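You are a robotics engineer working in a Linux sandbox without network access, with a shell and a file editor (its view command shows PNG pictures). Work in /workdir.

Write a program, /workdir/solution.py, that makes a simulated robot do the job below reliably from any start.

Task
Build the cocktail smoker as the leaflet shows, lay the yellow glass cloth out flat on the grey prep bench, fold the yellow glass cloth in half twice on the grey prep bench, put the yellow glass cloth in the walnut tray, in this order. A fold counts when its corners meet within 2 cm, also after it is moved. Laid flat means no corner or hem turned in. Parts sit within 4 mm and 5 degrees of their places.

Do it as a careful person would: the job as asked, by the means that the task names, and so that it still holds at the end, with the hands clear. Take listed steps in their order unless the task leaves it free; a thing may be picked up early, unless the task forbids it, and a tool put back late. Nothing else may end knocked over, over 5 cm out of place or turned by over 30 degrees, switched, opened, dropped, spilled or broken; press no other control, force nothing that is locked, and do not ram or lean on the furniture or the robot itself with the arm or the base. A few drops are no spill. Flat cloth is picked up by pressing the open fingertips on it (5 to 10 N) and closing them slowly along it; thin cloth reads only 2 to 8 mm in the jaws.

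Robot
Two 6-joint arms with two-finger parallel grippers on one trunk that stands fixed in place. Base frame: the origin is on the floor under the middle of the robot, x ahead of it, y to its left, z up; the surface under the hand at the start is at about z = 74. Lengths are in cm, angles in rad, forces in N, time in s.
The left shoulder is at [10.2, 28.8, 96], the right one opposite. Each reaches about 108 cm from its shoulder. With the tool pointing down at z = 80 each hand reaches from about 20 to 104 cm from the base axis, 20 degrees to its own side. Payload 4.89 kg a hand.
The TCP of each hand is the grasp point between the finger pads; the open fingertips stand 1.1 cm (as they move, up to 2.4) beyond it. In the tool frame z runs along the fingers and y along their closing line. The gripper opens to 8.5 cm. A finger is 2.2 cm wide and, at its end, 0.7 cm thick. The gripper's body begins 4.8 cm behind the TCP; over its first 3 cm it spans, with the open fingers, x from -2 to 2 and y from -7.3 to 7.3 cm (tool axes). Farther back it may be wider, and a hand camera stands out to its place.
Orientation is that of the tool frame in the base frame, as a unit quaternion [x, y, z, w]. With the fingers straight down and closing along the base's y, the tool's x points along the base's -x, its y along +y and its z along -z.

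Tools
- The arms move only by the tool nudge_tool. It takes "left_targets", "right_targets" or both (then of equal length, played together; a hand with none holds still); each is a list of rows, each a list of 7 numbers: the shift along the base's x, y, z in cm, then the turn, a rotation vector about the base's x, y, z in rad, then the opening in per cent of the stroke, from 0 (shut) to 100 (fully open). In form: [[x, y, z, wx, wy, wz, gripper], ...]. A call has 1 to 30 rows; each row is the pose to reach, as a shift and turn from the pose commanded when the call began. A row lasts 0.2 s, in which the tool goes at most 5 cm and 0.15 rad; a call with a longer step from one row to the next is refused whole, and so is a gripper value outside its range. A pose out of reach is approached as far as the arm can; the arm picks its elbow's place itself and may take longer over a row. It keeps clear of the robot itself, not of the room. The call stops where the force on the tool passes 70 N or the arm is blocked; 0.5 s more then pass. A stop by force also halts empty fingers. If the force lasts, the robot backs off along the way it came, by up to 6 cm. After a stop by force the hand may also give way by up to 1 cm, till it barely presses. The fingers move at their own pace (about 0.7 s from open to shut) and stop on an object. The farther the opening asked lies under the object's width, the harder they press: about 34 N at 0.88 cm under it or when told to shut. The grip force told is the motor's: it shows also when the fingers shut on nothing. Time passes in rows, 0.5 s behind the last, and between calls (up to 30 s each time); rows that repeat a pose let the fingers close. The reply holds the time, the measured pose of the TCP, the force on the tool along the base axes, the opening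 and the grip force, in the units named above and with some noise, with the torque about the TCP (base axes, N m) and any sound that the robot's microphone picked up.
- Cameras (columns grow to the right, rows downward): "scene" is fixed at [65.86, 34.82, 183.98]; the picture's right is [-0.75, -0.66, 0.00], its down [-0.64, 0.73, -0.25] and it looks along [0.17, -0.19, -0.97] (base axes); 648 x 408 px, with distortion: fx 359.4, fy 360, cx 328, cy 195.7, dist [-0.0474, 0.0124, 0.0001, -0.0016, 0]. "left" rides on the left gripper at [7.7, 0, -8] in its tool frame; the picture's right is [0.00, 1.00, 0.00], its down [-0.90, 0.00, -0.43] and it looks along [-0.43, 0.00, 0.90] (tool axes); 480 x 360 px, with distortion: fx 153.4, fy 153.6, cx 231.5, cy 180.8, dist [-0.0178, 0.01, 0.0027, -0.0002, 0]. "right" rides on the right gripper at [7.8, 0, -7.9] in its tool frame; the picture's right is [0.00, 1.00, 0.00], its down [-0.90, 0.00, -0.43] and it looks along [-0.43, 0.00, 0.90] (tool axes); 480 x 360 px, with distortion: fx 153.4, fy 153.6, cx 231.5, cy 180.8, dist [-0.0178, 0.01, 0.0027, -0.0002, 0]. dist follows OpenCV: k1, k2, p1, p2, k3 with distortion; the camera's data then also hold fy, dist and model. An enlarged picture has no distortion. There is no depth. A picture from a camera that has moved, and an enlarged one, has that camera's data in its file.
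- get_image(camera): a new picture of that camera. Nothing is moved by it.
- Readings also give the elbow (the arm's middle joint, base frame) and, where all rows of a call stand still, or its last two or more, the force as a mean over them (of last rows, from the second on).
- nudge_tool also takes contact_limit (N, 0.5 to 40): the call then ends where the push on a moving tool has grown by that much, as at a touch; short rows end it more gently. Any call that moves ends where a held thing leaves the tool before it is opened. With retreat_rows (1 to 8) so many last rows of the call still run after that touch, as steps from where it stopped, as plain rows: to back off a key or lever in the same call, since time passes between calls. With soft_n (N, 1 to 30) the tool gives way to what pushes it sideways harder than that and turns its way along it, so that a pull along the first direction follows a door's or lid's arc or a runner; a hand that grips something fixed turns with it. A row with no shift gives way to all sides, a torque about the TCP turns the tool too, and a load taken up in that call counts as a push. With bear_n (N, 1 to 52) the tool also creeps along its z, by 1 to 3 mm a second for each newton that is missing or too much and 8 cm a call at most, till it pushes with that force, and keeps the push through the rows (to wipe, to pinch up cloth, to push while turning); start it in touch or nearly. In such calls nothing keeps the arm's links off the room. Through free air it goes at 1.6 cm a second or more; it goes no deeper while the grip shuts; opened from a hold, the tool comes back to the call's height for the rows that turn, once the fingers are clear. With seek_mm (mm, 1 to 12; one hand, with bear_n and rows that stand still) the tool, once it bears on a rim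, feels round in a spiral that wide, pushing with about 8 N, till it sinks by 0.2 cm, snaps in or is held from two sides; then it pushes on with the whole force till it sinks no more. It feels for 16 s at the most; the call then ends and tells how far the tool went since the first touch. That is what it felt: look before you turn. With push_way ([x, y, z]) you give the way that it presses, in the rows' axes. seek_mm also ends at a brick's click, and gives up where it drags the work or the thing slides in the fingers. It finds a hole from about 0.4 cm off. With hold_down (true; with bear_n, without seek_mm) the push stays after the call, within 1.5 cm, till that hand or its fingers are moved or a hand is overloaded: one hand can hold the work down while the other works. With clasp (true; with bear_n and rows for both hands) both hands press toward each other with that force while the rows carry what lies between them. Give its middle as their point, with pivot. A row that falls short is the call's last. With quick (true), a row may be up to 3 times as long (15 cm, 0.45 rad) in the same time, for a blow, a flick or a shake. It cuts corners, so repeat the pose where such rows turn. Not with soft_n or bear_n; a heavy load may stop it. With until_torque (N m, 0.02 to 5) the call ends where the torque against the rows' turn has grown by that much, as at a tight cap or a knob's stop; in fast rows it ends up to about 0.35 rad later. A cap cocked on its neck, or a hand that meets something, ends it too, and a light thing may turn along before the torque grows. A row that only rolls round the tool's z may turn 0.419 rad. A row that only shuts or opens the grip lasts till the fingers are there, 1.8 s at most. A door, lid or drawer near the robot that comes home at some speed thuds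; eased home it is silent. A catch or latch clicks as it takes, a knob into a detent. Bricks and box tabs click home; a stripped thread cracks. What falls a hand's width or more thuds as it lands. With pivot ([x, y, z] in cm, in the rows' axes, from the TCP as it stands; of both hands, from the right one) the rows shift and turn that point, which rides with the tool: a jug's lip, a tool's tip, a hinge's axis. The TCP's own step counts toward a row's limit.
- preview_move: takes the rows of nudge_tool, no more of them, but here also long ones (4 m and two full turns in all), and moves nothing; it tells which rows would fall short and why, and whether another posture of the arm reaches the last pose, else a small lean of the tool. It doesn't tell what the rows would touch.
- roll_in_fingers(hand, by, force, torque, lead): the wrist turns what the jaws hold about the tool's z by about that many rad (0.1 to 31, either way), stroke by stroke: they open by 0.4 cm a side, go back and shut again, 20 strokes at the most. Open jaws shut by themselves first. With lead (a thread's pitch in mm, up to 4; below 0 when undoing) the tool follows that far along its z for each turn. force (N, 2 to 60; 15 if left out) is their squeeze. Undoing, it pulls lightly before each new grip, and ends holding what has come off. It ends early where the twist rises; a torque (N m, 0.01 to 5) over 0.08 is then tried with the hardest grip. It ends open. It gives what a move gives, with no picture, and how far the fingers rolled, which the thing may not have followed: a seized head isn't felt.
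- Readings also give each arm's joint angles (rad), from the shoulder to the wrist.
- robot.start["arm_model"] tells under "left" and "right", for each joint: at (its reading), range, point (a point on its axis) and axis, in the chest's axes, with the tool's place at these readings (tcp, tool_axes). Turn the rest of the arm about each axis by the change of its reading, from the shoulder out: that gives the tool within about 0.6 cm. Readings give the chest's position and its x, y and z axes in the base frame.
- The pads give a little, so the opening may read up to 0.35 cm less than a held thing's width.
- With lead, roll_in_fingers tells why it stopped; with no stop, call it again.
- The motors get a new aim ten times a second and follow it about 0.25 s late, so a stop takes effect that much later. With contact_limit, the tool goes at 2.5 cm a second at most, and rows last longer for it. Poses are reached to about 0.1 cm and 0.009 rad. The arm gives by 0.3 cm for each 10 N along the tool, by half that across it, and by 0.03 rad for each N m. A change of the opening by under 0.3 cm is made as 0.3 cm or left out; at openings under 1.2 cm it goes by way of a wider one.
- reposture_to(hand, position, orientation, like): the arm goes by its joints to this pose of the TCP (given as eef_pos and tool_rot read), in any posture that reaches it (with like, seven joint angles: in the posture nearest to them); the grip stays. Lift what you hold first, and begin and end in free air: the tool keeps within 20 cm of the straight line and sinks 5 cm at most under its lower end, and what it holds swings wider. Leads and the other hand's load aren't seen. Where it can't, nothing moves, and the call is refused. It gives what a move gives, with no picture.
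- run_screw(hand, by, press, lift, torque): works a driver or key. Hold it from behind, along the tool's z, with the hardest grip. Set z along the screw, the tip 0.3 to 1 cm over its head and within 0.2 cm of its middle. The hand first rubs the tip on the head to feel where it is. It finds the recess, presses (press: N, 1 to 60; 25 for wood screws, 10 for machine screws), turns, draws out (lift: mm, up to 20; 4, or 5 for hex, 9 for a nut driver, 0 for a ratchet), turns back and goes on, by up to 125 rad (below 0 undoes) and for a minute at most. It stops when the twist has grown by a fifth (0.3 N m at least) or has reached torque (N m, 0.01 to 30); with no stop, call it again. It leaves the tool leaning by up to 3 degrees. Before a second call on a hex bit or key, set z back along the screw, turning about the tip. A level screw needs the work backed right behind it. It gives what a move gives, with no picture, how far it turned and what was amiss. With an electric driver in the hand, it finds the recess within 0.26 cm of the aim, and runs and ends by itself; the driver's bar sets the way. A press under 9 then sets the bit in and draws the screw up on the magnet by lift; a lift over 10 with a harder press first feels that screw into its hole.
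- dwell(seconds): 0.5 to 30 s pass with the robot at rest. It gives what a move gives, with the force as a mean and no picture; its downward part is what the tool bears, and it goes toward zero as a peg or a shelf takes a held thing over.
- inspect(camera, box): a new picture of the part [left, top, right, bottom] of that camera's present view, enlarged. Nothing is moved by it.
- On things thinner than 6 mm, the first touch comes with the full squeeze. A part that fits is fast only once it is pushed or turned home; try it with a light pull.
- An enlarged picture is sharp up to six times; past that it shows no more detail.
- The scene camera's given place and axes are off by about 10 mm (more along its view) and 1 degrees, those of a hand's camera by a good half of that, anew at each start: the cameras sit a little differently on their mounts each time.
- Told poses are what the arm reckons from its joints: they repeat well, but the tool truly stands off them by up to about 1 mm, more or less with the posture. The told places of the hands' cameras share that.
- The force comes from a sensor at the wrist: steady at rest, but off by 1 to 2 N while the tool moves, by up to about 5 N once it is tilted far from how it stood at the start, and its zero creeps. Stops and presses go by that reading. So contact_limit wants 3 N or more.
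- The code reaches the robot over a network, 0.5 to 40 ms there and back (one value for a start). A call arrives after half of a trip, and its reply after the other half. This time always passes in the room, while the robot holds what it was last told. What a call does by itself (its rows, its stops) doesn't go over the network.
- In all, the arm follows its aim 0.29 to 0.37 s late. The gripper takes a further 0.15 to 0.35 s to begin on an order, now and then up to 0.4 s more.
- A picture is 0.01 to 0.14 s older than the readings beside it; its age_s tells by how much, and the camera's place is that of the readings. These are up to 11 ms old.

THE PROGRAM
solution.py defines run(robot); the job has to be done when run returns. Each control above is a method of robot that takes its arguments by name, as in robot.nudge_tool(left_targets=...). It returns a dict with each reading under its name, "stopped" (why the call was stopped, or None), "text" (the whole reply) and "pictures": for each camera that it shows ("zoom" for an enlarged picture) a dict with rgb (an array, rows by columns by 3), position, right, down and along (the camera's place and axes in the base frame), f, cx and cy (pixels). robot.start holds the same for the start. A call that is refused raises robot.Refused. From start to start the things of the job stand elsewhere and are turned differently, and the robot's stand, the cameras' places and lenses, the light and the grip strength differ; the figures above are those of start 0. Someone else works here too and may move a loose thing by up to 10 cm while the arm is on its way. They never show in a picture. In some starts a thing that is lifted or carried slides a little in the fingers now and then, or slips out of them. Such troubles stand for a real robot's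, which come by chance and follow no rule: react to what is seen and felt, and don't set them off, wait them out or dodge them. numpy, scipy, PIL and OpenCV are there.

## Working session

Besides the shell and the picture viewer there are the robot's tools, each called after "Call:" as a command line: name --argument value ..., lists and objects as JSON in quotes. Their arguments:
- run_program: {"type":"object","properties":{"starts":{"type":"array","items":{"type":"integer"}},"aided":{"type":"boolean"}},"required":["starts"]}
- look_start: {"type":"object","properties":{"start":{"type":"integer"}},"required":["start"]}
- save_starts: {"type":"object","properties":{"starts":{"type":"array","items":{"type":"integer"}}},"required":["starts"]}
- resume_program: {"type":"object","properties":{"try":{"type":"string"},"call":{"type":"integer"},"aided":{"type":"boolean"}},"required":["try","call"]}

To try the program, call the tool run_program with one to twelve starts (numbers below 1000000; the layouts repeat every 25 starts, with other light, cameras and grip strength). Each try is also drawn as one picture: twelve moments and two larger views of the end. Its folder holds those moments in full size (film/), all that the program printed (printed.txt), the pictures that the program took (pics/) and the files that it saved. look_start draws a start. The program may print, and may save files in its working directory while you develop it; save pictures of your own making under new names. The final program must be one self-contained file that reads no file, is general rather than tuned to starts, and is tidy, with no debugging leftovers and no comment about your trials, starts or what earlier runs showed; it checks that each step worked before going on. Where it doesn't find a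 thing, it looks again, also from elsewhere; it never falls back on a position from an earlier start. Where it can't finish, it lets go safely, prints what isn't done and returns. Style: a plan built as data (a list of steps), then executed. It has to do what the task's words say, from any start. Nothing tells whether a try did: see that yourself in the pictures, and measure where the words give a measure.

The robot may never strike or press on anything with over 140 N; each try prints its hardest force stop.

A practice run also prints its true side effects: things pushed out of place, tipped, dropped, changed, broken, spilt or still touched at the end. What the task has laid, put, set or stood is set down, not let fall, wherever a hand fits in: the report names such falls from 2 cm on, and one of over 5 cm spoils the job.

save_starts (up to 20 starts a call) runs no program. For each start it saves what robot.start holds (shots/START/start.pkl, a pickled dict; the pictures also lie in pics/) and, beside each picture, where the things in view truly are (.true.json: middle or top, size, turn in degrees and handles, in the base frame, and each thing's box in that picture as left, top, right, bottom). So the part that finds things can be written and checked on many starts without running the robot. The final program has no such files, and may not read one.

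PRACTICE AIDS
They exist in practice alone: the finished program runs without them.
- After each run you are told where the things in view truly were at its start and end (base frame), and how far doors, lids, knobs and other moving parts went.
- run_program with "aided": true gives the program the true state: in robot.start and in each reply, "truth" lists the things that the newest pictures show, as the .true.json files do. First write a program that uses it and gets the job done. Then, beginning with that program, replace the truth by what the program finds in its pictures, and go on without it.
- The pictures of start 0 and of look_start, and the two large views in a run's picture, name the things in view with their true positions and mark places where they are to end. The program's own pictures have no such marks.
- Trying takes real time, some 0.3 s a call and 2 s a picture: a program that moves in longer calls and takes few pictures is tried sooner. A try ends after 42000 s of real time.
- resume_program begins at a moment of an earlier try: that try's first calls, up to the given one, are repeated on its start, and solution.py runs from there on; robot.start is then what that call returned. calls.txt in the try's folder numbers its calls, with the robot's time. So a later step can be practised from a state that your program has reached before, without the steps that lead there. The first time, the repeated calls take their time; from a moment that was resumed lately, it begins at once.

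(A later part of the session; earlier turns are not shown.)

Call:
run_program --starts '[10,11,13,14,15,18]' --aided true

```text
start 10: the program ran to its end; ended at 285 s after 170 calls; force stops 5, the hardest at 550 N; side effects: pressed on prep bench with the arm or base; picture: runs/078_start10/film.png
truly, at the start (base frame, cm): serving slate middle [67.2, 53.3, 75.1], turned 4.0 degrees; small rocks glass middle [86.1, 63.8, 77.8], turned 22.0 degrees; oak smoker top middle [92.3, 42.7, 77.0], turned -8.0 degrees; steel burner cup middle [82.3, 48.8, 76.2], turned 99.0 degrees; dark smoker lid middle [82.5, 40.6, 75.9], turned -144.0 degrees; yellow glass cloth middle [81.9, 13.7, 76.0], its own corners [[84.1, 5.0, 74.1], [72.7, 12.8, 74.4], [70.1, 9.4, 74.4], [95.0, 17.1, 74.1]], 34% lying open; grey prep bench top [96.8, 17.3, 74.0], turned -90.0 degrees; cloth tray top [77.9, -20.2, 74.6], turned -97.0 degrees; smoker board middle [87.2, 47.0, 74.4], turned -97.0 degrees; walnut tray middle [77.9, -20.2, 75.3], turned -97.0 degrees
truly, at the end (base frame, cm): serving slate middle [70.3, 44.3, 75.1], turned 8.0 degrees; small rocks glass middle [90.6, 62.4, 76.9], turned 100.0 degrees; oak smoker top middle [93.9, 41.5, 77.0], turned -19.0 degrees; steel burner cup middle [88.2, 48.6, 76.2], turned 92.0 degrees; dark smoker lid middle [83.8, 41.7, 75.9], turned -158.0 degrees; yellow glass cloth middle [81.9, 13.7, 76.0], its own corners [[84.1, 5.0, 74.1], [72.7, 12.8, 74.4], [70.1, 9.4, 74.4], [95.0, 17.1, 74.1]], 34% lying open; grey prep bench top [96.8, 17.3, 74.0], turned -90.0 degrees; cloth tray top [77.9, -20.2, 74.6], turned -97.0 degrees; small white bowl middle [65.3, -47.2, 75.4], turned 180.0 degrees; smoker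 board middle [90.6, 46.5, 74.4], turned -113.0 degrees; cedar block middle [78.3, -54.2, 78.9], turned -90.0 degrees; walnut tray middle [77.9, -20.2, 75.3], turned -97.0 degrees
TROUBLE Trouble("the glass wasn't found")

start 11: the program ran to its end; ended at 605 s after 309 calls; force stops 0; side effects: none; picture: runs/078_start11/film.png
truly, at the start (base frame, cm): serving slate middle [66.9, 54.8, 75.1], turned -33.0 degrees; small rocks glass middle [93.5, 63.1, 78.7], turned 91.0 degrees; oak smoker top middle [94.2, 48.8, 77.0], turned -177.0 degrees; steel burner cup middle [82.8, 59.9, 76.2], turned -169.0 degrees; dark smoker lid middle [81.2, 48.6, 75.9], turned 0.0 degrees; yellow glass cloth middle [82.0, 18.7, 76.0], its own corners [[84.1, 10.0, 74.1], [72.7, 17.8, 74.4], [70.1, 14.4, 74.4], [95.0, 22.1, 74.1]], 34% lying open; grey prep bench top [96.8, 22.3, 74.0], turned -90.0 degrees; cloth tray top [77.1, -17.6, 74.6], turned -88.0 degrees
truly, at the end (base frame, cm): serving slate middle [66.9, 54.8, 75.1], turned -33.0 degrees; small rocks glass middle [67.0, 54.8, 79.2], turned 16.0 degrees; oak smoker top middle [67.1, 54.8, 84.2], turned 175.0 degrees; steel burner cup middle [67.1, 54.8, 86.1], turned -164.0 degrees; dark smoker lid middle [67.1, 54.8, 87.3], turned 0.0 degrees; yellow glass cloth middle [82.0, 18.7, 76.0], its own corners [[84.1, 10.0, 74.1], [72.7, 17.8, 74.4], [70.1, 14.4, 74.4], [95.0, 22.1, 74.1]], 34% lying open; grey prep bench top [96.8, 22.3, 74.0], turned -90.0 degrees; cloth tray top [77.1, -17.6, 74.6], turned -88.0 degrees; small white bowl middle [65.3, -42.2, 75.4], turned 180.0 degrees; smoker board middle [86.3, 55.9, 74.4], turned -93.0 degrees; cedar block middle [78.3, -49.2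, 78.9], turned -90.0 degrees; walnut tray middle [77.1, -17.6, 75.3], turned -88.0 degrees

start 13: the program ran to its end; ended at 481 s after 247 calls; force stops 0; side effects: none; picture: runs/078_start13/film.png
truly, at the start (base frame, cm): serving slate middle [68.5, 44.1, 75.1], turned 103.0 degrees; small rocks glass middle [91.9, 58.7, 78.7], turned 71.0 degrees; oak smoker top middle [93.6, 41.3, 77.0], turned -69.0 degrees; steel burner cup middle [84.0, 52.8, 76.2], turned -170.0 degrees; dark smoker lid middle [83.6, 46.7, 75.9], turned -170.0 degrees; yellow glass cloth middle [81.9, 13.7, 76.0], its own corners [[84.1, 5.0, 74.1], [72.7, 12.8, 74.4], [70.1, 9.4, 74.4], [95.0, 17.1, 74.1]], 34% lying open; grey prep bench top [96.8, 17.3, 74.0], turned -90.0 degrees; cloth tray top [77.3, -23.7, 74.6], turned -81.0 degrees; walnut tray middle [77.3, -23.7, 75.3], turned -81.0 degrees
truly, at the end (base frame, cm): serving slate middle [68.5, 44.1, 75.1], turned 103.0 degrees; small rocks glass middle [68.5, 44.1, 79.2], turned 106.0 degrees; oak smoker top middle [68.5, 44.1, 84.2], turned -29.0 degrees; steel burner cup middle [68.4, 44.1, 86.1], turned -170.0 degrees; dark smoker lid middle [68.5, 44.1, 87.3], turned -170.0 degrees; yellow glass cloth middle [81.9, 13.7, 76.0], its own corners [[84.1, 5.0, 74.1], [72.7, 12.8, 74.4], [70.1, 9.4, 74.4], [95.0, 17.1, 74.1]], 34% lying open; grey prep bench top [96.8, 17.3, 74.0], turned -90.0 degrees; cloth tray top [77.3, -23.7, 74.6], turned -81.0 degrees; small white bowl middle [65.3, -47.2, 75.4], turned 180.0 degrees; smoker board middle [89.7, 49.3, 74.4], turned -80.0 degrees; cedar block middle [78.3, -54.2, 78.9], turned -90.0 degrees; walnut tray middle [77.3, -23.7,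 75.3], turned -81.0 degrees

start 14: the program ran to its end; ended at 506 s after 258 calls; force stops 0; side effects: none; picture: runs/078_start14/film.png
truly, at the start (base frame, cm): serving slate middle [67.8, 35.7, 75.1], turned 117.0 degrees; small rocks glass middle [96.2, 59.2, 77.8], turned 29.0 degrees; oak smoker top middle [90.4, 36.1, 77.0], turned -123.0 degrees; steel burner cup middle [83.9, 51.4, 76.2], turned -114.0 degrees; dark smoker lid middle [81.8, 39.0, 75.9], turned 176.0 degrees; yellow glass cloth middle [81.9, 8.7, 76.0], its own corners [[84.1, 0.0, 74.1], [72.7, 7.8, 74.4], [70.1, 4.4, 74.4], [95.0, 12.1, 74.1]], 34% lying open; grey prep bench top [96.8, 12.3, 74.0], turned -90.0 degrees; cloth tray top [75.6, -26.2, 74.6], turned -83.0 degrees; smoker board middle [87.1, 43.1, 74.4], turned -94.0 degrees; walnut tray middle [75.6, -26.2, 75.3], turned -83.0 degrees
truly, at the end (base frame, cm): serving slate middle [67.8, 35.7, 75.1], turned 117.0 degrees; small rocks glass middle [68.0, 35.7, 79.2], turned 94.0 degrees; oak smoker top middle [68.0, 35.7, 84.2], turned -149.0 degrees; steel burner cup middle [68.0, 35.8, 86.1], turned -113.0 degrees; dark smoker lid middle [68.1, 35.8, 87.3], turned -169.0 degrees; yellow glass cloth middle [81.9, 8.7, 76.0], its own corners [[84.1, 0.0, 74.1], [72.7, 7.8, 74.4], [70.1, 4.4, 74.4], [95.0, 12.1, 74.1]], 34% lying open; grey prep bench top [96.8, 12.3, 74.0], turned -90.0 degrees; cloth tray top [75.6, -26.2, 74.6], turned -83.0 degrees; small white bowl middle [65.3, -52.2, 75.4], turned 180.0 degrees; smoker board middle [87.1, 43.1, 74.4], turned -94.0 degrees; walnut tray middle [75.6, -26.2, 75.3], turned -83.0 degrees; cedar block middle [78.3, -59.2, 78.9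], turned -90.0 degrees

start 15: the program ran to its end; ended at 401 s after 199 calls; force stops 0; side effects: none; picture: runs/078_start15/film.png
truly, at the start (base frame, cm): serving slate middle [67.3, 31.6, 75.1], turned -65.0 degrees; small rocks glass middle [93.8, 53.9, 77.8], turned -91.0 degrees; oak smoker top middle [93.0, 30.3, 77.0], turned -47.0 degrees; steel burner cup middle [82.4, 48.2, 76.2], turned 99.0 degrees; dark smoker lid middle [82.8, 38.9, 75.9], turned -118.0 degrees; yellow glass cloth middle [81.9, 3.7, 76.0], its own corners [[84.1, -5.0, 74.1], [72.7, 2.8, 74.4], [70.1, -0.6, 74.4], [95.0, 7.1, 74.1]], 34% lying open; grey prep bench top [96.8, 7.3, 74.0], turned -90.0 degrees; cloth tray top [76.8, -29.6, 74.6], turned -92.0 degrees; walnut tray middle [76.8, -29.6, 75.3], turned -92.0 degrees; smoker board middle [88.3, 39.5, 74.4], turned -93.0 degrees
truly, at the end (base frame, cm): 
TROUBLE Trouble("the glass wasn't found")

start 18: the program ran to its end; ended at 600 s after 299 calls; force stops 0; side effects: none; picture: runs/078_start18/film.png
truly, at the start (base frame, cm): serving slate middle [67.0, 40.6, 75.1], turned 93.0 degrees; small rocks glass middle [95.5, 54.9, 78.4], turned 109.0 degrees; oak smoker top middle [93.7, 35.5, 77.0], turned 110.0 degrees; steel burner cup middle [82.0, 47.9, 76.2], turned -178.0 degrees; dark smoker lid middle [83.6, 35.4, 75.9], turned -119.0 degrees; yellow glass cloth middle [81.9, 8.7, 76.0], its own corners [[84.1, 0.0, 74.1], [72.7, 7.8, 74.4], [70.1, 4.4, 74.4], [95.0, 12.1, 74.1]], 34% lying open; grey prep bench top [96.8, 12.3, 74.0], turned -90.0 degrees; cloth tray top [77.3, -29.1, 74.6], turned -91.0 degrees; walnut tray middle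 [77.3, -29.1, 75.3], turned -91.0 degrees
truly, at the end (base frame, cm): serving slate middle [67.0, 40.6, 75.1], turned 93.0 degrees; small rocks glass middle [67.0, 40.5, 79.2], turned 23.0 degrees; oak smoker top middle [67.0, 40.5, 84.2], turned 110.0 degrees; steel burner cup middle [67.0, 40.5, 86.1], turned 9.0 degrees; dark smoker lid middle [66.9, 40.5, 87.3], turned -140.0 degrees; yellow glass cloth middle [81.9, 8.7, 76.0], its own corners [[84.1, 0.0, 74.1], [72.7, 7.8, 74.4], [70.1, 4.4, 74.4], [95.0, 12.1, 74.1]], 34% lying open; grey prep bench top [96.8, 12.3, 74.0], turned -90.0 degrees; cloth tray top [77.3, -29.1, 74.6], turned -91.0 degrees; small white bowl middle [65.3, -52.2, 75.4], turned 180.0 degrees; smoker board middle [87.2, 43.5, 74.4], turned -88.0 degrees; walnut tray middle [77.3, -29.1, 75.3], turned -91.0 degrees; cedar block middle [78.3, -59.2, 78.9], turned -90.0 degrees
```

```bash
cd /workdir; for s in 10 11 13 14 15 18; do echo == $s; grep -v -E "stays .* True" runs/078_start$s/log.txt | cut -c1-112 | awk '/TOPPLED/{f=1} /ADDED/{f=0} f||/FAILED|STOP|SOUND|SMOKER|slipped|False/' | head -40; done
```

```text
== 10
[ 128 #33] TOPPLED glass [69.6, 31.4, 76.9] 89 -175.0
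[ 136 #35] fit     glass        [86.01 61.28 78.4 ] t152 s0.01 err [16.41 29.88  1.5 ] tilt 89 -472.17
[ 177 #39] fit     glass        [69.56 31.57 76.8 ] t90 s0.67 err [-0.04  0.17 -0.1 ] tilt 89 179.53
[ 177 #39] plan_grasp (array([69.4, 33.1, 77.4]), -1.45, -0.44)
[ 186 #42] feel 0.04
[ 190 #44] pick True 5.71
[ 190 #44] plan_setting (array([66.7, 53. , 80.7]), -2.49, 1.12)
[ 200 #48] feel 0.97
[ 201 #49] plan_setting (array([66.7, 53. , 80.7]), -2.49, 1.12)
[ 208 #53] feel 1.01
[ 210 #54] plan_setting (array([66.7, 53. , 80.7]), -2.48, 1.12)
[ 216 #58] feel 0.97
[ 218 #59] plan_setting (array([67.1, 52.8, 80.7]), -1.69, 1.12)
[ 225 #64] feel 8.0
[ 229 #67]    STOP stopped in row 1 (left hand): the force on the tool passed its limit at 489 N (the readings a
[ 231 #68]    STOP stopped in row 1 (left hand): the force on the tool passed its limit at 550 N (the readings a
[ 232 #69]    STOP stopped in row 1 (left hand): the force on the tool passed its limit at 245 N (the readings a
[ 234 #70]    STOP stopped in row 3 (left hand): the force on the tool passed its limit at 309 N (the readings a
[ 236 #71]    STOP stopped in row 3 (left hand): the force on the tool passed its limit at 226 N (the readings a
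[ 285 #76] Traceback (most recent call last):
  File "solution.py", line 1701, in run
== 11
[ 125 #33] TOPPLED glass [66.1, 35.9, 76.9] 89 120.0
[ 132 #35] fit     glass        [91.85 62.17 74.35] t71 s0.22 err [25.75 26.27 -2.55] tilt 89 -290.64
[ 173 #39] fit     glass        [66.22 35.82 76.93] t88 s0.45 err [ 0.12 -0.08  0.03] tilt 89 -50.91
[ 173 #39] plan_grasp (array([67.7, 36.7, 77.5]), 0.53, 0.7)
[ 182 #42] feel 0.05
[ 185 #44] pick True 5.68
[ 185 #44] plan_setting (array([66.4, 54.8, 80.8]), 0.01, -0.84)
[ 186 #45]    STOP stopped in row 5 (left hand): the held thing left the tool; the commanded pose is now the mea
[ 194 #48] fit     glass        [64.13 35.39 77.73] t157 s0.00 err [-3.77 -7.31  0.93] tilt 89 -477.59
[ 231 #52] fit     glass        [68.07 42.7  76.79] t89 s0.52 err [ 0.17  0.   -0.01] tilt 89 15.88
[ 231 #52] plan_grasp (array([69.4, 43.6, 77.3]), 0.6, 0.58)
[ 241 #55] feel 0.05
[ 244 #57] pick True 5.71
[ 244 #57] plan_setting (array([66.4, 54.7, 80.7]), 0.08, -0.98)
[ 255 #61] feel 0.6
[ 267 #67] fit     glass        [67.06 54.76 79.2 ] t0 s0.75 err [ 0.06 -0.04  0.  ] tilt 0 268.69
[ 366 #91]    STOP stopped in row 1 (left hand): the held thing left the tool; the commanded pose is now the mea
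[ 366 #91] slipped
[ 370 #92] TOPPLED oak top [64.9, 27.7, 76.1] 180 -125.0
[ 376 #94] fit     oak top      [93.8  47.85 74.1 ] t106 s0.20 err [28.9  20.15 -2.  ] tilt 180 -312.97
[ 421 #98] fit     oak top      [64.93 27.65 76.07] t179 s0.73 err [ 0.03 -0.05 -0.03] tilt 180 213.36
[ 421 #98] plan_grasp (array([64.4, 27.6, 77.7]), 0.19, -0.61)
[ 432 #101] feel 0.08
[ 435 #103] pick True 6.96
[ 435 #103] plan_setting (array([67.5, 34.2, 78.1]), -1.64, 0.95)
[ 444 #105] feel 0.27
[ 457 #111] fit     oak top      [68.01 35.75 77.55] t90 s0.68 err [ 0.11 -0.05 -0.05] tilt 90 172.51
[ 457 #111] plan_grasp (array([68.1, 37.4, 78.6]), -1.65, -0.45)
[ 469 #114] feel 0.07
[ 469 #114] stays oak top False
[ 473 #117] pick False 8.53
[ 481 #120] fit     oak top      [67.64 35.78 77.46] t90 s0.66 err [ 0.04 -0.02 -0.04] tilt 90 155.02
[ 481 #120] plan_grasp (array([67.8, 37.4, 78.5]), -1.66, -0.45)
[ 493 #123] feel 0.02
[ 496 #125] pick True 4.03
[ 496 #125] plan_setting (array([66.2, 54.1, 85.9]), -2.44, 1.12)
[ 507 #129] feel 0.43
[ 521 #135] fit     oak top      [67.17 54.74 84.16] t0 s0.86 err [ 0.07 -0.06 -0.04] tilt 0 348.62
[ 604 #169] SMOKER [0.1 0.  4.1]/0 [0.2 0.  9.1]/0 [ 0.2  0.  11. ]/0 [ 0.2  0.  12.2]/0
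== 13
[ 128 #33] TOPPLED glass [70.6, 63.3, 76.9] 89 -177.0
[ 134 #35] fit     glass        [93.61 56.72 74.34] t69 s0.19 err [23.01 -6.58 -2.56] tilt 89 -322.91
[ 174 #39] fit     glass        [70.58 63.42 76.84] t90 s0.67 err [-0.02  0.12 -0.06] tilt 89 175.43
[ 174 #39] plan_grasp (array([70.5, 65. , 77.4]), -1.52, -0.44)
[ 182 #42] feel 0.14
[ 186 #44] pick True 5.68
[ 186 #44] plan_setting (array([67.9, 43.7, 80.8]), -2.57, 1.12)
[ 196 #48] feel 0.49
[ 210 #54] fit     glass        [68.44 44.12 79.12] t0 s0.76 err [-0.06  0.02 -0.08] tilt 0 272.42
[ 251 #67] TOPPLED oak top [68.4, 60.4, 77.6] 90 43.0
[ 258 #69] fit     oak top      [96.58 43.22 73.22] t81 s0.11 err [ 28.18 -17.18  -4.38] tilt 90 -402.6
[ 302 #73] fit     oak top      [68.44 60.41 77.52] t90 s0.73 err [ 0.04  0.01 -0.08] tilt 90 222.06
[ 302 #73] plan_grasp (array([67.3, 61.6, 78.6]), -0.82, -0.45)
[ 313 #76] feel 0.06
[ 316 #78] pick True 4.09
[ 316 #78] plan_setting (array([67.7, 43.4, 85.8]), -2.39, 1.12)
[ 327 #82] feel 0.49
[ 341 #88] fit     oak top      [68.42 44.1  84.17] t0 s0.83 err [-0.08  0.   -0.03] tilt 0 322.33
[ 357 #92] stays burner cup False
[ 361 #95] pick False 8.47
[ 480 #134] SMOKER [0.  0.  4.1]/0 [0.  0.  9.1]/0 [-0.1  0.  11. ]/0 [ 0.   0.  12.2]/0
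== 14
[ 126 #33] TOPPLED glass [72.8, 60.5, 76.9] 89 149.0
[ 133 #35] fit     glass        [99.03 59.02 78.55] t148 s0.01 err [26.23 -1.48  1.65] tilt 89 -470.46
[ 174 #39] fit     glass        [72.89 60.6  76.92] t89 s0.55 err [0.09 0.1  0.02] tilt 89 52.52
[ 174 #39] plan_grasp (array([73.6, 61.9, 77.5]), -2.09, -0.43)
[ 186 #42] feel 0.05
[ 190 #44] pick True 5.71
[ 190 #44] plan_setting (array([67.5, 35.1, 80.6]), -2.09, 1.12)
[ 200 #48] feel 0.59
[ 220 #62] pick False 8.53
[ 294 #87] TOPPLED oak top [72.7, 61.7, 76.1] 180 95.0
[ 301 #89] fit     oak top      [92.28 36.2  76.99] t65 s0.14 err [ 19.58 -25.5    0.89] tilt 180 -349.32
[ 345 #93] fit     oak top      [72.72 61.7  76.11] t180 s0.84 err [0.02 0.   0.01] tilt 180 321.0
[ 345 #93] plan_grasp (array([72.2, 61.7, 77.7]), -0.0, -0.62)
[ 355 #96] feel 0.05
[ 358 #98] pick True 7.16
[ 358 #98] plan_setting (array([71.2, 62.7, 78.2]), 1.57, 0.95)
[ 366 #100] feel 0.37
[ 379 #106] fit     oak top      [72.01 61.2  77.48] t90 s0.70 err [ 0.01 -0.   -0.02] tilt 90 190.96
[ 379 #106] plan_grasp (array([72. , 59.6, 78.5]), 1.58, -0.45)
[ 391 #109] feel 0.06
[ 393 #111] pick True 4.03
[ 393 #111] plan_setting (array([67.3, 36.5, 85.9]), 2.36, 1.12)
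[ 404 #115] feel 0.33
[ 418 #121] fit     oak top      [68.06 35.79 84.19] t0 s0.88 err [ 0.06 -0.01 -0.01] tilt 0 374.6
[ 505 #155] SMOKER [0.2 0.  4.1]/0 [0.2 0.  9.1]/0 [ 0.2  0.1 11. ]/0 [ 0.3  0.1 12.2]/0
== 15
[ 101 #24] stays glass False
[ 105 #27] pick False 8.53
[ 190 #47] stays glass False
[ 193 #50] pick False 8.53
[ 232 #63] TOPPLED glass [72.9, 58.6, 77.8] 180 40.0
[ 239 #65] fit     glass        [94.42 52.38 77.24] t154 s0.01 err [21.52 -6.22 -0.56] tilt 180 -471.4
[ 277 #69] fit     glass        [72.89 58.47 77.18] t1 s0.42 err [-0.01 -0.13 -0.62] tilt 180 -84.89
[ 286 #71] fit     glass        [66.66 31.77 79.93] t8 s0.33 err [ -6.24 -26.83   2.13] tilt 180 -173.38
[ 294 #73] fit     glass        [92.29 30.42 75.67] t10 s0.17 err [ 19.39 -28.18  -2.13] tilt 180 -343.7
[ 334 #77] fit     glass        [66.64 32.14 80.72] t171 s0.33 err [ -6.26 -26.46   2.92] tilt 180 -184.27
[ 344 #79] fit     glass        [117.78  40.46  72.63] t8 s0.12 err [ 44.88 -18.14  -5.17] tilt 180 -403.48
[ 384 #83] fit     glass        [72.87 58.48 77.21] t1 s0.41 err [-0.03 -0.12 -0.59] tilt 180 -92.28
[ 392 #85] fit     glass        [66.7  31.78 79.9 ] t8 s0.33 err [ -6.2  -26.82   2.1 ] tilt 180 -173.96
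[ 401 #87] fit     glass        [108.05  27.23  79.7 ] t81 s0.10 err [ 35.15 -31.37   1.9 ] tilt 180 -422.73
[ 401 #87] Traceback (most recent call last):
  File "solution.py", line 1701, in run
== 18
[ 126 #33] TOPPLED glass [71.3, 62.9, 76.9] 89 24.0
[ 133 #35] fit     glass        [95.47 55.43 78.32] t16 s0.03 err [24.17 -7.47  1.42] tilt 89 -495.07
[ 175 #39] fit     glass        [71.38 62.81 76.76] t89 s0.64 err [ 0.08 -0.09 -0.14] tilt 89 147.61
[ 175 #39] plan_grasp (array([72. , 61.4, 77.4]), 2.0, -0.43)
[ 186 #42] feel 0.05
[ 189 #44] pick True 5.67
[ 189 #44] plan_setting (array([66.6, 40.9, 80.6]), 2.52, 1.12)
[ 199 #48] feel 0.58
[ 213 #54] fit     glass        [66.97 40.49 79.12] t0 s0.73 err [-0.03 -0.01 -0.08] tilt 0 247.15
[ 282 #79]    STOP stopped in row 25 (left hand): the held thing left the tool; the commanded pose is now the me
[ 282 #79] slipped
[ 287 #80] TOPPLED burner cup [59.2, 67.7, 75.3] 180 -61.0
[ 293 #82] fit     burner cup   [82.04 47.86 76.27] t76 s0.00 err [ 22.84 -19.84   0.97] tilt 180 -179.0
[ 334 #86] fit     burner cup   [59.22 67.71 75.36] t180 s0.76 err [0.02 0.01 0.06] tilt 180 118.41
[ 334 #86] plan_grasp (array([58. , 67.8, 77.9]), -0.11, -0.62)
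[ 345 #89] feel 0.05
[ 348 #91] pick True 2.39
[ 348 #91] plan_setting (array([72.2, 64.6, 76.7]), 1.46, 0.95)
[ 357 #93] feel 0.31
[ 370 #99] fit     burner cup   [72.03 62.46 75.57] t75 s0.65 err [ 0.03 -0.04  0.07] tilt 74 72.65
[ 370 #99] plan_grasp (array([71.8, 61.5, 77.2]), 1.34, -0.18)
[ 382 #102] feel 0.02
[ 385 #104] pick True 3.17
[ 385 #104] plan_setting (array([66. , 41.4, 87.5]), 2.39, 1.12)
[ 395 #108] feel 1.19
[ 410 #114] fit     burner cup   [67.01 40.45 86.03] t0 s0.70 err [ 0.01 -0.05 -0.07] tilt 0 90.19
[ 485 #139] TOPPLED lid [73.0, 63.7, 75.0] 180 86.0
[ 492 #141] fit     lid          [84.08 36.17 74.32] t17 s0.01 err [ 11.08 -27.53  -0.68] tilt 180 -142.57
[ 524 #145] fit     lid          [72.98 63.69 75.  ] t180 s0.82 err [-0.02 -0.01 -0.  ] tilt 180 217.2
[ 524 #145] plan_grasp (array([72. , 63.8, 76.7]), -0.11, -0.62)
[ 533 #148] feel 0.04
[ 536 #150] pick True 4.47
[ 536 #150] plan_setting (array([72.1, 63.8, 77.2]), 1.46, 0.95)
[ 545 #152] feel 0.32
[ 559 #158] fit     lid          [72.48 62.06 76.22] t90 s0.60 err [-0.02 -0.04 -0.08] tilt 90 45.99
[ 559 #158] plan_grasp (array([72.4, 61.3, 77.4]), 1.46, -0.45)
[ 570 #161] feel 0.04
[ 573 #163] pick True 4.47
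[ 573 #163] plan_setting (array([66.1, 41.1, 88.1]), 2.5, 1.12)
[ 584 #167] feel 0.49
```

```bash
cd /workdir; ls runs/078_start10; cat runs/078_start10/log.txt | cut -c1-260 | tail -70
```

```text
calls.txt
data.pkl
film
film.png
log.txt
pics
printed.txt
solution.py
[  70 #10] fit     glass        [86.07 63.86 77.67] t0 s0.72 err [-0.03  0.06 -0.13] tilt 0 235.06
[  70 #10] plan_grasp (array([86.1, 63.9, 79.6]), 0.0, 0.0)
[  75 #12] stays glass True
[  78 #13] feel 0.04
[  78 #13] stays glass True
[  81 #15] pick True 5.63
[  81 #15] plan_setting (array([69.9, 31.4, 79.6]), 0.0, -0.0)
[  89 #17] feel 0.34
[  99 #22] fit     glass        [69.86 31.47 77.67] t0 s0.69 err [-0.04  0.07 -0.13] tilt 0 204.5
[  99 #22] plan_grasp (array([69. , 31.5, 80.1]), 0.0, -0.62)
[ 105 #24] stays glass True
[ 108 #25] feel 0.05
[ 108 #25] stays glass True
[ 112 #27] pick True 5.63
[ 112 #27] plan_setting (array([69.9, 29.1, 77.7]), -1.57, 0.95)
[ 119 #29] feel 0.37
[ 128 #33] TOPPLED glass [69.6, 31.4, 76.9] 89 -175.0
[ 136 #35] fit     glass        [86.01 61.28 78.4 ] t152 s0.01 err [16.41 29.88  1.5 ] tilt 89 -472.17
[ 177 #39] fit     glass        [69.56 31.57 76.8 ] t90 s0.67 err [-0.04  0.17 -0.1 ] tilt 89 179.53
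[ 177 #39] plan_grasp (array([69.4, 33.1, 77.4]), -1.45, -0.44)
[ 184 #41] stays glass True
[ 186 #42] feel 0.04
[ 186 #42] stays glass True
[ 190 #44] pick True 5.71
[ 190 #44] plan_setting (array([66.7, 53. , 80.7]), -2.49, 1.12)
[ 200 #48] feel 0.97
[ 201 #49] plan_setting (array([66.7, 53. , 80.7]), -2.49, 1.12)
[ 208 #53] feel 1.01
[ 210 #54] plan_setting (array([66.7, 53. , 80.7]), -2.48, 1.12)
[ 216 #58] feel 0.97
[ 218 #59] plan_setting (array([67.1, 52.8, 80.7]), -1.69, 1.12)
[ 225 #64] feel 8.0
[ 229 #67]    STOP stopped in row 1 (left hand): the force on the tool passed its limit at 489 N (the readings are from after the stop); the commanded pose is now the me
[ 231 #68]    STOP stopped in row 1 (left hand): the force on the tool passed its limit at 550 N (the readings are from after the stop); the commanded pose is now the me
[ 232 #69]    STOP stopped in row 1 (left hand): the force on the tool passed its limit at 245 N (the readings are from after the stop); the commanded pose is now the me
[ 234 #70]    STOP stopped in row 3 (left hand): the force on the tool passed its limit at 309 N (the readings are from after the stop); the commanded pose is now the me
[ 236 #71]    STOP stopped in row 3 (left hand): the force on the tool passed its limit at 226 N (the readings are from after the stop); the commanded pose is now the me
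[ 285 #76] Traceback (most recent call last):
  File "solution.py", line 1701, in run
    sm.add(f); log('ADDED',f.part.name)
    ~~~~~~^^^
  File "solution.py", line 895, in add
    last, pose = pose, self.locate(part)
                       ~~~~~~~~~~~^^^^^^
  File "solution.py", line 728, in locate
    raise Trouble(f"the {part.name} wasn't found")
<run_path>.Trouble: the glass wasn't found
```

```bash
cd /workdir; wc -l src/*.py; cat src/e_smoker.py
```

```text
   80 src/a_base.py
   80 src/b_picture.py
  261 src/c_parts.py
  181 src/d_arms.py
  301 src/e_smoker.py
  165 src/f_view.py
  462 src/g_cloth.py
   62 src/h_plan.py
 1592 total

# ---------------------------------------------------------------- building the smoker

@dataclass(frozen=True)
class Grip:
    """The width and height at which the jaws hold a part, and how far the fingertips pass that place."""
    width: float
    height: float
    depth: float


@dataclass(frozen=True)
class Fitting:
    """How a part goes onto its base: its foot's height over the base's foot when seated, the grip for that,
    and the grip for the part when it has fallen on its head."""
    part: Part
    base: Part
    seat: float
    grip: Grip
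    foot_grip: Grip


FITTINGS = (Fitting(GLASS, RING, 0, Grip(5.72, 5.0, 1.2), Grip(5.66, 2.5, 1.2)),
            Fitting(TOP, GLASS, 6.7, Grip(4.2, 3.2, 0.95), Grip(7.2, 1.3, 0.5)),
            Fitting(CUP, TOP, 2.6, Grip(3.15, 2.15, 0.85), Grip(2.4, 0.5, 0.3)),
            Fitting(LID, CUP, 1.6, Grip(4.47, 1.2, 0.8), Grip(4.47, 0.7, 0.4)))
SLATE_RADIUS, SLATE_THICKNESS = 8.5, 1.4
OVERVIEWS = (Aim(vec(82, 34, 105)), Aim(vec(84, 54, 105)), Aim(vec(82, 22, 104), 1.2), Aim(vec(82, 56, 104), -1.2))
RING_VIEWS = ((24, 0, 0.1, -0.2, 0), (20, -1.5, 0.35, 0.05, 0.25), (20, 1.5, 0.35, 0.05, -0.25),
              (20, 0, 0.7, 0.17, 0), (30, 0, 0, 0, 0))
# The hand behind its fingers, as balls (x, y, z, radius) in the tool frame
HAND_BODY = np.array([(0, y, -6.6, 2.2) for y in (-5.3, -1.8, 1.8, 5.3)]
                     + [(0, 0, -11, 4.5), (0, 0, -17, 5), (0, 0, -24, 6), (4.5, 0, -9.5, 2.5), (7.7, 0, -9, 2.8)])


def hand_shape(opening):
    """The whole hand as such balls."""
    half, tip = min(opening, STROKE) / 2, finger_length(min(opening, STROKE))
    finger = [(x, half + 0.35, z, 0.4) for x in (-0.8, 0, 0.8) for z in (tip - 0.4, tip - 1.6)]
    finger += [(0, half + 1.0, -2, 1.3), (0, half + 1.6, -4.2, 1.6)]
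    return np.vstack([finger, np.multiply(finger, (1, -1, 1, 1)), HAND_BODY])


def distance_to_cylinder(points, pose, radius, height):
    z = (points - pose.foot) @ pose.axis
    r = norm(points - pose.foot - z[:, None] * pose.axis)
    return np.hypot((r - radius).clip(0), (np.abs(z - height / 2) - height / 2).clip(0))


class Smoker:
    """Stacks the smoker's parts on the slate with the left hand."""

    def __init__(self, arms):
        self.arms = arms
        self.poses = {}
        self.first_pictures = self.taken_at = None

    # Seeing

    def overviews(self, aims):
        pictures = []
        for aim in aims:
            self.arms.travel(LEFT, aim)
            pictures.append(self.arms.overview(LEFT))
        return pictures

    def survey(self):
        """Finds the slate, trues the camera's mount on its ring and notes where the other parts are."""
        for aims in (OVERVIEWS[:2], OVERVIEWS[2:], OVERVIEWS[:2]):
            pictures = self.overviews(aims)
            for ring in search(RING, pictures)[:2]:
                with suppress(OutOfReach):
                    if self.true_camera(ring):
                        self.first_pictures = [picture.mounted(self.arms.mount[LEFT]) for picture in pictures]
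                        for part in (GLASS, TOP, CUP, LID):
                            for pose in search(part, self.first_pictures)[:1]:
                                self.poses[part] = pose
                        return
        raise Trouble("the slate wasn't found")

    def true_camera(self, ring):
        pictures, rings = [], []
        point = at_height(ring.foot, BENCH + SLATE_THICKNESS + RING.height)
        for view in RING_VIEWS:
            self.arms.travel(LEFT, self.arms.viewpoint(LEFT, point, *view), BENCH + 13)
            pictures.append(self.arms.close_up(LEFT, point, 6))
            rings += search(RING, pictures[-1:])[:1]
            if len(rings) < len(pictures) or rings[-1].support < RING.proof:
                return False
        error, ring, disagreement = mount_error(pictures, rings)
        if disagreement < 0.12:
            self.arms.mount[LEFT], self.poses[RING] = error, ring
        return disagreement < 0.12

    def floor_under(self, pose):
        """The height below which a part with this pose is hidden by the parts that it sits in."""
        return max([0] + [other.at(part.height)[2] - 0.3 for part, other in self.poses.items()
                          if norm(level(other.foot - pose.foot)) < 1.5 and other.foot[2] < pose.foot[2] - 1])

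    def examine(self, part, guess):
        """The part's pose from two close views of where it is thought to be, or None if it isn't there."""
        middle = guess.at(part.height / 2)
        pictures = []
        for side in (0.7, -0.7) if self.arms.aim[LEFT].yaw > 0 else (-0.7, 0.7):
            aim = self.arms.viewpoint(LEFT, middle, 23 + part.height / 2, side, 0.35, 0.05)
            self.arms.travel(LEFT, within_reach(LEFT, aim.raised_to(self.clear_height())), self.clear_height())
            pictures.append(self.arms.close_up(LEFT, middle, part.radius + part.height / 4 + 1.5))
        axes = [guess.axis] + attitudes(part)
        floor = self.floor_under(guess)
        pose = best_fit(part, pictures, [Pose(middle - axis * part.height / 2, axis) for axis in axes], floor)
        if pose.tilt < 0.07:
            upright = Pose(pose.at(part.height / 2) - UP * part.height / 2, UP)
            pose = fit(part, pictures, upright, FINE[1:], False, floor)
        return pose if pose.support > part.proof and lowest_point(part, pose) > BENCH - 0.6 else None

    def locate(self, part):
        """Looks where the part was last, then over the whole bench, then over it from elsewhere."""
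        for aims in ((), OVERVIEWS[:2], OVERVIEWS[2:], OVERVIEWS[:2]):
            known = [self.poses[part]] if part in self.poses else []
            for guess in known or search(part, self.overviews(aims), self.first_pictures)[:3]:
                with suppress(OutOfReach):
                    if pose := self.examine(part, guess):
                        self.poses[part] = pose
                        return pose
            self.poses.pop(part, None)
        raise Trouble(f"the {part.name} wasn't found")

    def stays(self, part):
        """Whether one more picture from where the hand stands shows the part where it was."""
        known = self.poses[part]
        picture = self.arms.close_up(LEFT, known.at(part.height / 2), part.radius + part.height / 4 + 1)
        seen = fit(part, [picture], known, (0.2, *FINE), False, self.floor_under(known))
        return seen.support > 0.65 * part.proof and norm(level(seen.foot - known.foot)) < 0.25

    # Planning

    def clear_height(self):
        """The TCP's height at which the hand, with what it holds, passes over all the parts."""
        tops = [max(pose.at(part.height)[2], BENCH + 8.5) for part, pose in self.poses.items()]
        return max(tops + [BENCH + 8.5]) + (4.5 if self.arms.opening[LEFT] > 8 else 9)

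    def clearance(self, aim, shape, part):
        """The gap between the hand and the other parts, the bench, and whatever stands behind the parts."""
        points = aim.point(shape[:, :3])
        gaps = [distance_to_cylinder(points, pose, other.radius, other.height)
                for other, pose in self.poses.items() if other is not part]
        slate = Pose(self.poses[RING].at(-SLATE_THICKNESS), UP)
        gaps += [distance_to_cylinder(points, slate, SLATE_RADIUS, SLATE_THICKNESS) + 0.8,
                 points[:, 2] - BENCH + 0.8, max(100, self.poses[part].foot[0] + 7) - points[:, 0]]
        return (np.array(gaps) - shape[:, 3]).min()

    def plan_grasp(self, part, grip, pose):
        """The aim that takes the part across its axis, as nearly from its head as reach and neighbours allow.
        A fallen part is best taken so that the camera comes on top when the part is turned upright."""
        across = unit(np.cross(pose.axis, heading(bearing(pose.axis) + 1e-3) if abs(pose.axis[2]) > 0.88 else UP))
        choices = []
        for spin in np.arange(24) * np.pi / 12:
            closing = turn(spin * pose.axis) @ across
            for skew in np.arange(-22, 23) * 0.14 if abs(closing[2]) < 0.15 else ():
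                fingers = turn(skew * closing) @ -pose.axis
                if angle_between(fingers, -UP) > 0.72:
                    continue
                tcp = pose.at(grip.height) + (grip.depth - finger_length(grip.width)) * fingers
                aim = Aim.of(tcp, np.column_stack([np.cross(closing, fingers), closing, fingers]))
                if abs(aim.yaw) > 2.4 or min(spare_reach(LEFT, aim), spare_reach(LEFT, aim.moved(-5 * fingers))) < 0.5:
                    continue
                gap = self.clearance(aim, hand_shape(grip.width + 2), part)
                cost = 3 * abs(skew) + 12 * max(0, abs(skew) - 1.2) + 12 * max(0, -skew - 0.7)
                cost += 1.5 * norm(aim.lean) + 8 * norm(aim.lean) ** 3 + 0.3 * abs(aim.yaw) + 4 * abs(closing[2])
                if gap > 0:
                    choices.append((cost + 2 * max(0, 1.5 - gap) ** 2, aim))
        return min(choices, key=lambda choice: choice[0], default=(0, None))[1]

    def seat_of(self, fitting):
        return self.poses[fitting.base].at(fitting.seat)

    def plan_setting(self, part, held, middle, tilt):
        """The aim that has the held part's middle at a point and its axis so tilted, if the hand can do that;
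        held is the part's pose in the tool frame. A part on its side is best laid with its head to the robot."""
        now = self.arms.aim[LEFT]
        skew = np.arctan2(held.axis[0], -held.axis[2])
        pitch = skew - np.sign(skew) * tilt
        choices = []
        for yaw in wrap(now.yaw + np.arange(24) * np.pi / 12) if abs(pitch) < 1.5 else ():
            aim = Aim(middle, yaw, pitch * heading(yaw + np.pi / 2))
            aim = aim.moved(-aim.axes @ held.at(part.height / 2))
            gap = self.clearance(aim, HAND_BODY, part)
            if abs(yaw) < 2.6 and gap > 1.5 and min(spare_reach(LEFT, aim), spare_reach(LEFT, aim.moved(5 * UP))) > 2:
                cost = 0.2 * abs(yaw - now.yaw) + 0.25 * abs(yaw) - 1.5 * aim.axes[0, 2] + 2 / gap
                choices.append((cost + 3 * max(0, (aim.axes @ held.axis)[0]), aim))
        return min(choices, key=lambda choice: choice[0], default=(0, None))[1]

    # Handling

    def holds(self, grip):
        return abs(self.arms.opening[LEFT] - grip.width) < 0.45

    def let_go(self, opening):
        """Opens the jaws and draws the fingers back from between the parts."""
        arms = self.arms
        arms.jaws(opening, LEFT)
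        away = unit(UP - arms.aim[LEFT].axes[:, 2])
        arms.move(LEFT, within_reach(LEFT, arms.aim[LEFT].moved(6 * away), spare=0.2), pace=2)
        arms.jaws(STROKE, LEFT)

    def pick(self, part, grip, pose, sure):
        """Takes the part and lifts it a little; gives its pose in the tool frame, or None if it wasn't got.
        Unless its place is sure, pictures on the way have to show it there."""
        arms, opening = self.arms, min(STROKE, grip.width + 2)
        aim = self.plan_grasp(part, grip, pose)
        if aim is None:
            del self.poses[part]
            return None
        back = -aim.axes[:, 2]
        arms.travel(LEFT, aim.moved(5 * back), self.clear_height())
        arms.jaws(opening, LEFT)
        if (sure or self.stays(part)) and arms.feel(LEFT, aim, 0.5) < 0.8 and (sure or self.stays(part)):
            if norm(aim.tcp - arms.aim[LEFT].tcp) > 0.25:
                arms.move(LEFT, arms.aim[LEFT].moved(0.3 * back))
            arms.jaws(0, LEFT)
            if self.holds(grip):
                aim = self.taken_at = arms.aim[LEFT]
                arms.move(LEFT, aim.moved(1.5 * UP), pace=0.8, rest=0)
                foot, axis = (pose.foot - aim.tcp) @ aim.axes, pose.axis @ aim.axes
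                middle, axis = (foot + grip.height * axis) * [1, 0, 1], unit(axis * [1, 0, 1])
                return Pose(middle - grip.height * axis, axis)
        self.let_go(opening)
        return None

    def carry(self, part, grip, held, aim):
        """Carries the part over all the others to an aim; tells whether it is still held."""
        others = [pose.at(other.height)[2] for other, pose in self.poses.items() if other is not part]
        if self.holds(grip):
            height = max(others) + 2 + norm(held.foot) + part.radius * abs(held.axis[0])
            self.arms.travel(LEFT, aim, height, pace=3)
        return self.holds(grip)

    def place(self, fitting, held):
        """Carries the part to its base and lowers it till it bears there; a slip ends this early.
        Tells whether the grip is one with which that can be done."""
        arms, part, base, grip = self.arms, fitting.part, fitting.base, fitting.grip
        mouth = base.height - fitting.seat
        for attempt in range(4):
            aim = self.plan_setting(part, held, self.seat_of(fitting) + part.height / 2 * UP, 0)
            if aim is None:
                return False
            upright = norm(aim.lean) < 0.5
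            if not self.carry(part, grip, held, aim.moved((mouth + 2.5) * UP + 7 * upright * heading(aim.yaw))):
                return True
            if upright and not self.stays(base):
                self.locate(base)
                continue
            arms.move(LEFT, aim.moved((mouth + 2.5) * UP), aim.moved((mouth + 1.2) * UP), pace=2, rest=2)
            if not self.holds(grip):
                return True
            arms.move(LEFT, aim.moved((mouth + 0.8) * UP), rest=2)
            short = arms.feel(LEFT, aim.moved(-0.4 * UP), 0.2) - 0.4
            if short < 0.6 * mouth or attempt == 3:
                break
            arms.move(LEFT, aim.moved((mouth + 2.5) * UP), pace=1)
        self.poses[part] = Pose(self.seat_of(fitting), UP)
        self.let_go(grip.width + 1.6)
        return True

    def lay_aside(self, part, grip, held):
        """Lays a part that can't be turned upright with this grip on its side, to be taken anew."""
        arms, middle = self.arms, bare_place(self.first_pictures[0]) + part.radius * UP
        aim = self.plan_setting(part, held, middle, np.pi / 2)
        if aim is None:
            raise Trouble(f"the {part.name} can't be turned over")
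        if self.carry(part, grip, held, aim.moved(2 * UP)):
            arms.feel(LEFT, aim.moved(-0.4 * UP), 0.3)
            axis = aim.axes @ held.axis
            self.poses[part] = Pose(middle - part.height / 2 * axis, axis)
            self.let_go(min(STROKE, grip.width + 1.6))

    def put_back(self):
        """Sets a part that is still in the hand down where it was taken."""
        arms = self.arms
        if arms.grip[LEFT] == 0 and arms.opening[LEFT] > 2:
            arms.travel(LEFT, self.taken_at.moved(2 * UP), self.clear_height(), pace=3)
            arms.feel(LEFT, self.taken_at.moved(-0.4 * UP), 0.3)
            self.let_go(min(STROKE, arms.opening[LEFT] + 1.6))

    def is_seated(self, fitting, pose):
        offset = pose.foot - self.seat_of(fitting)
        return norm(offset[:2]) < 0.35 and abs(offset[2]) < 0.3 and pose.tilt < 0.07

    def add(self, fitting):
        """Puts a part on its base, and again till it is seen to sit there."""
        part, pose = fitting.part, None
        for _ in range(9):
            last, pose = pose, self.locate(part)
            if self.is_seated(fitting, pose):
                return
            grip = fitting.foot_grip if pose.tilt > 2.4 else fitting.grip
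            held = self.pick(part, grip, pose, sure=last is not None and norm(pose.foot - last.foot) < 0.4)
            if held and not (grip is fitting.grip and self.place(fitting, held)):
                self.lay_aside(part, grip, held)
            self.arms.jaws(STROKE, LEFT)
        raise Trouble(f"the {part.name} doesn't sit on the {fitting.base.name}")
```

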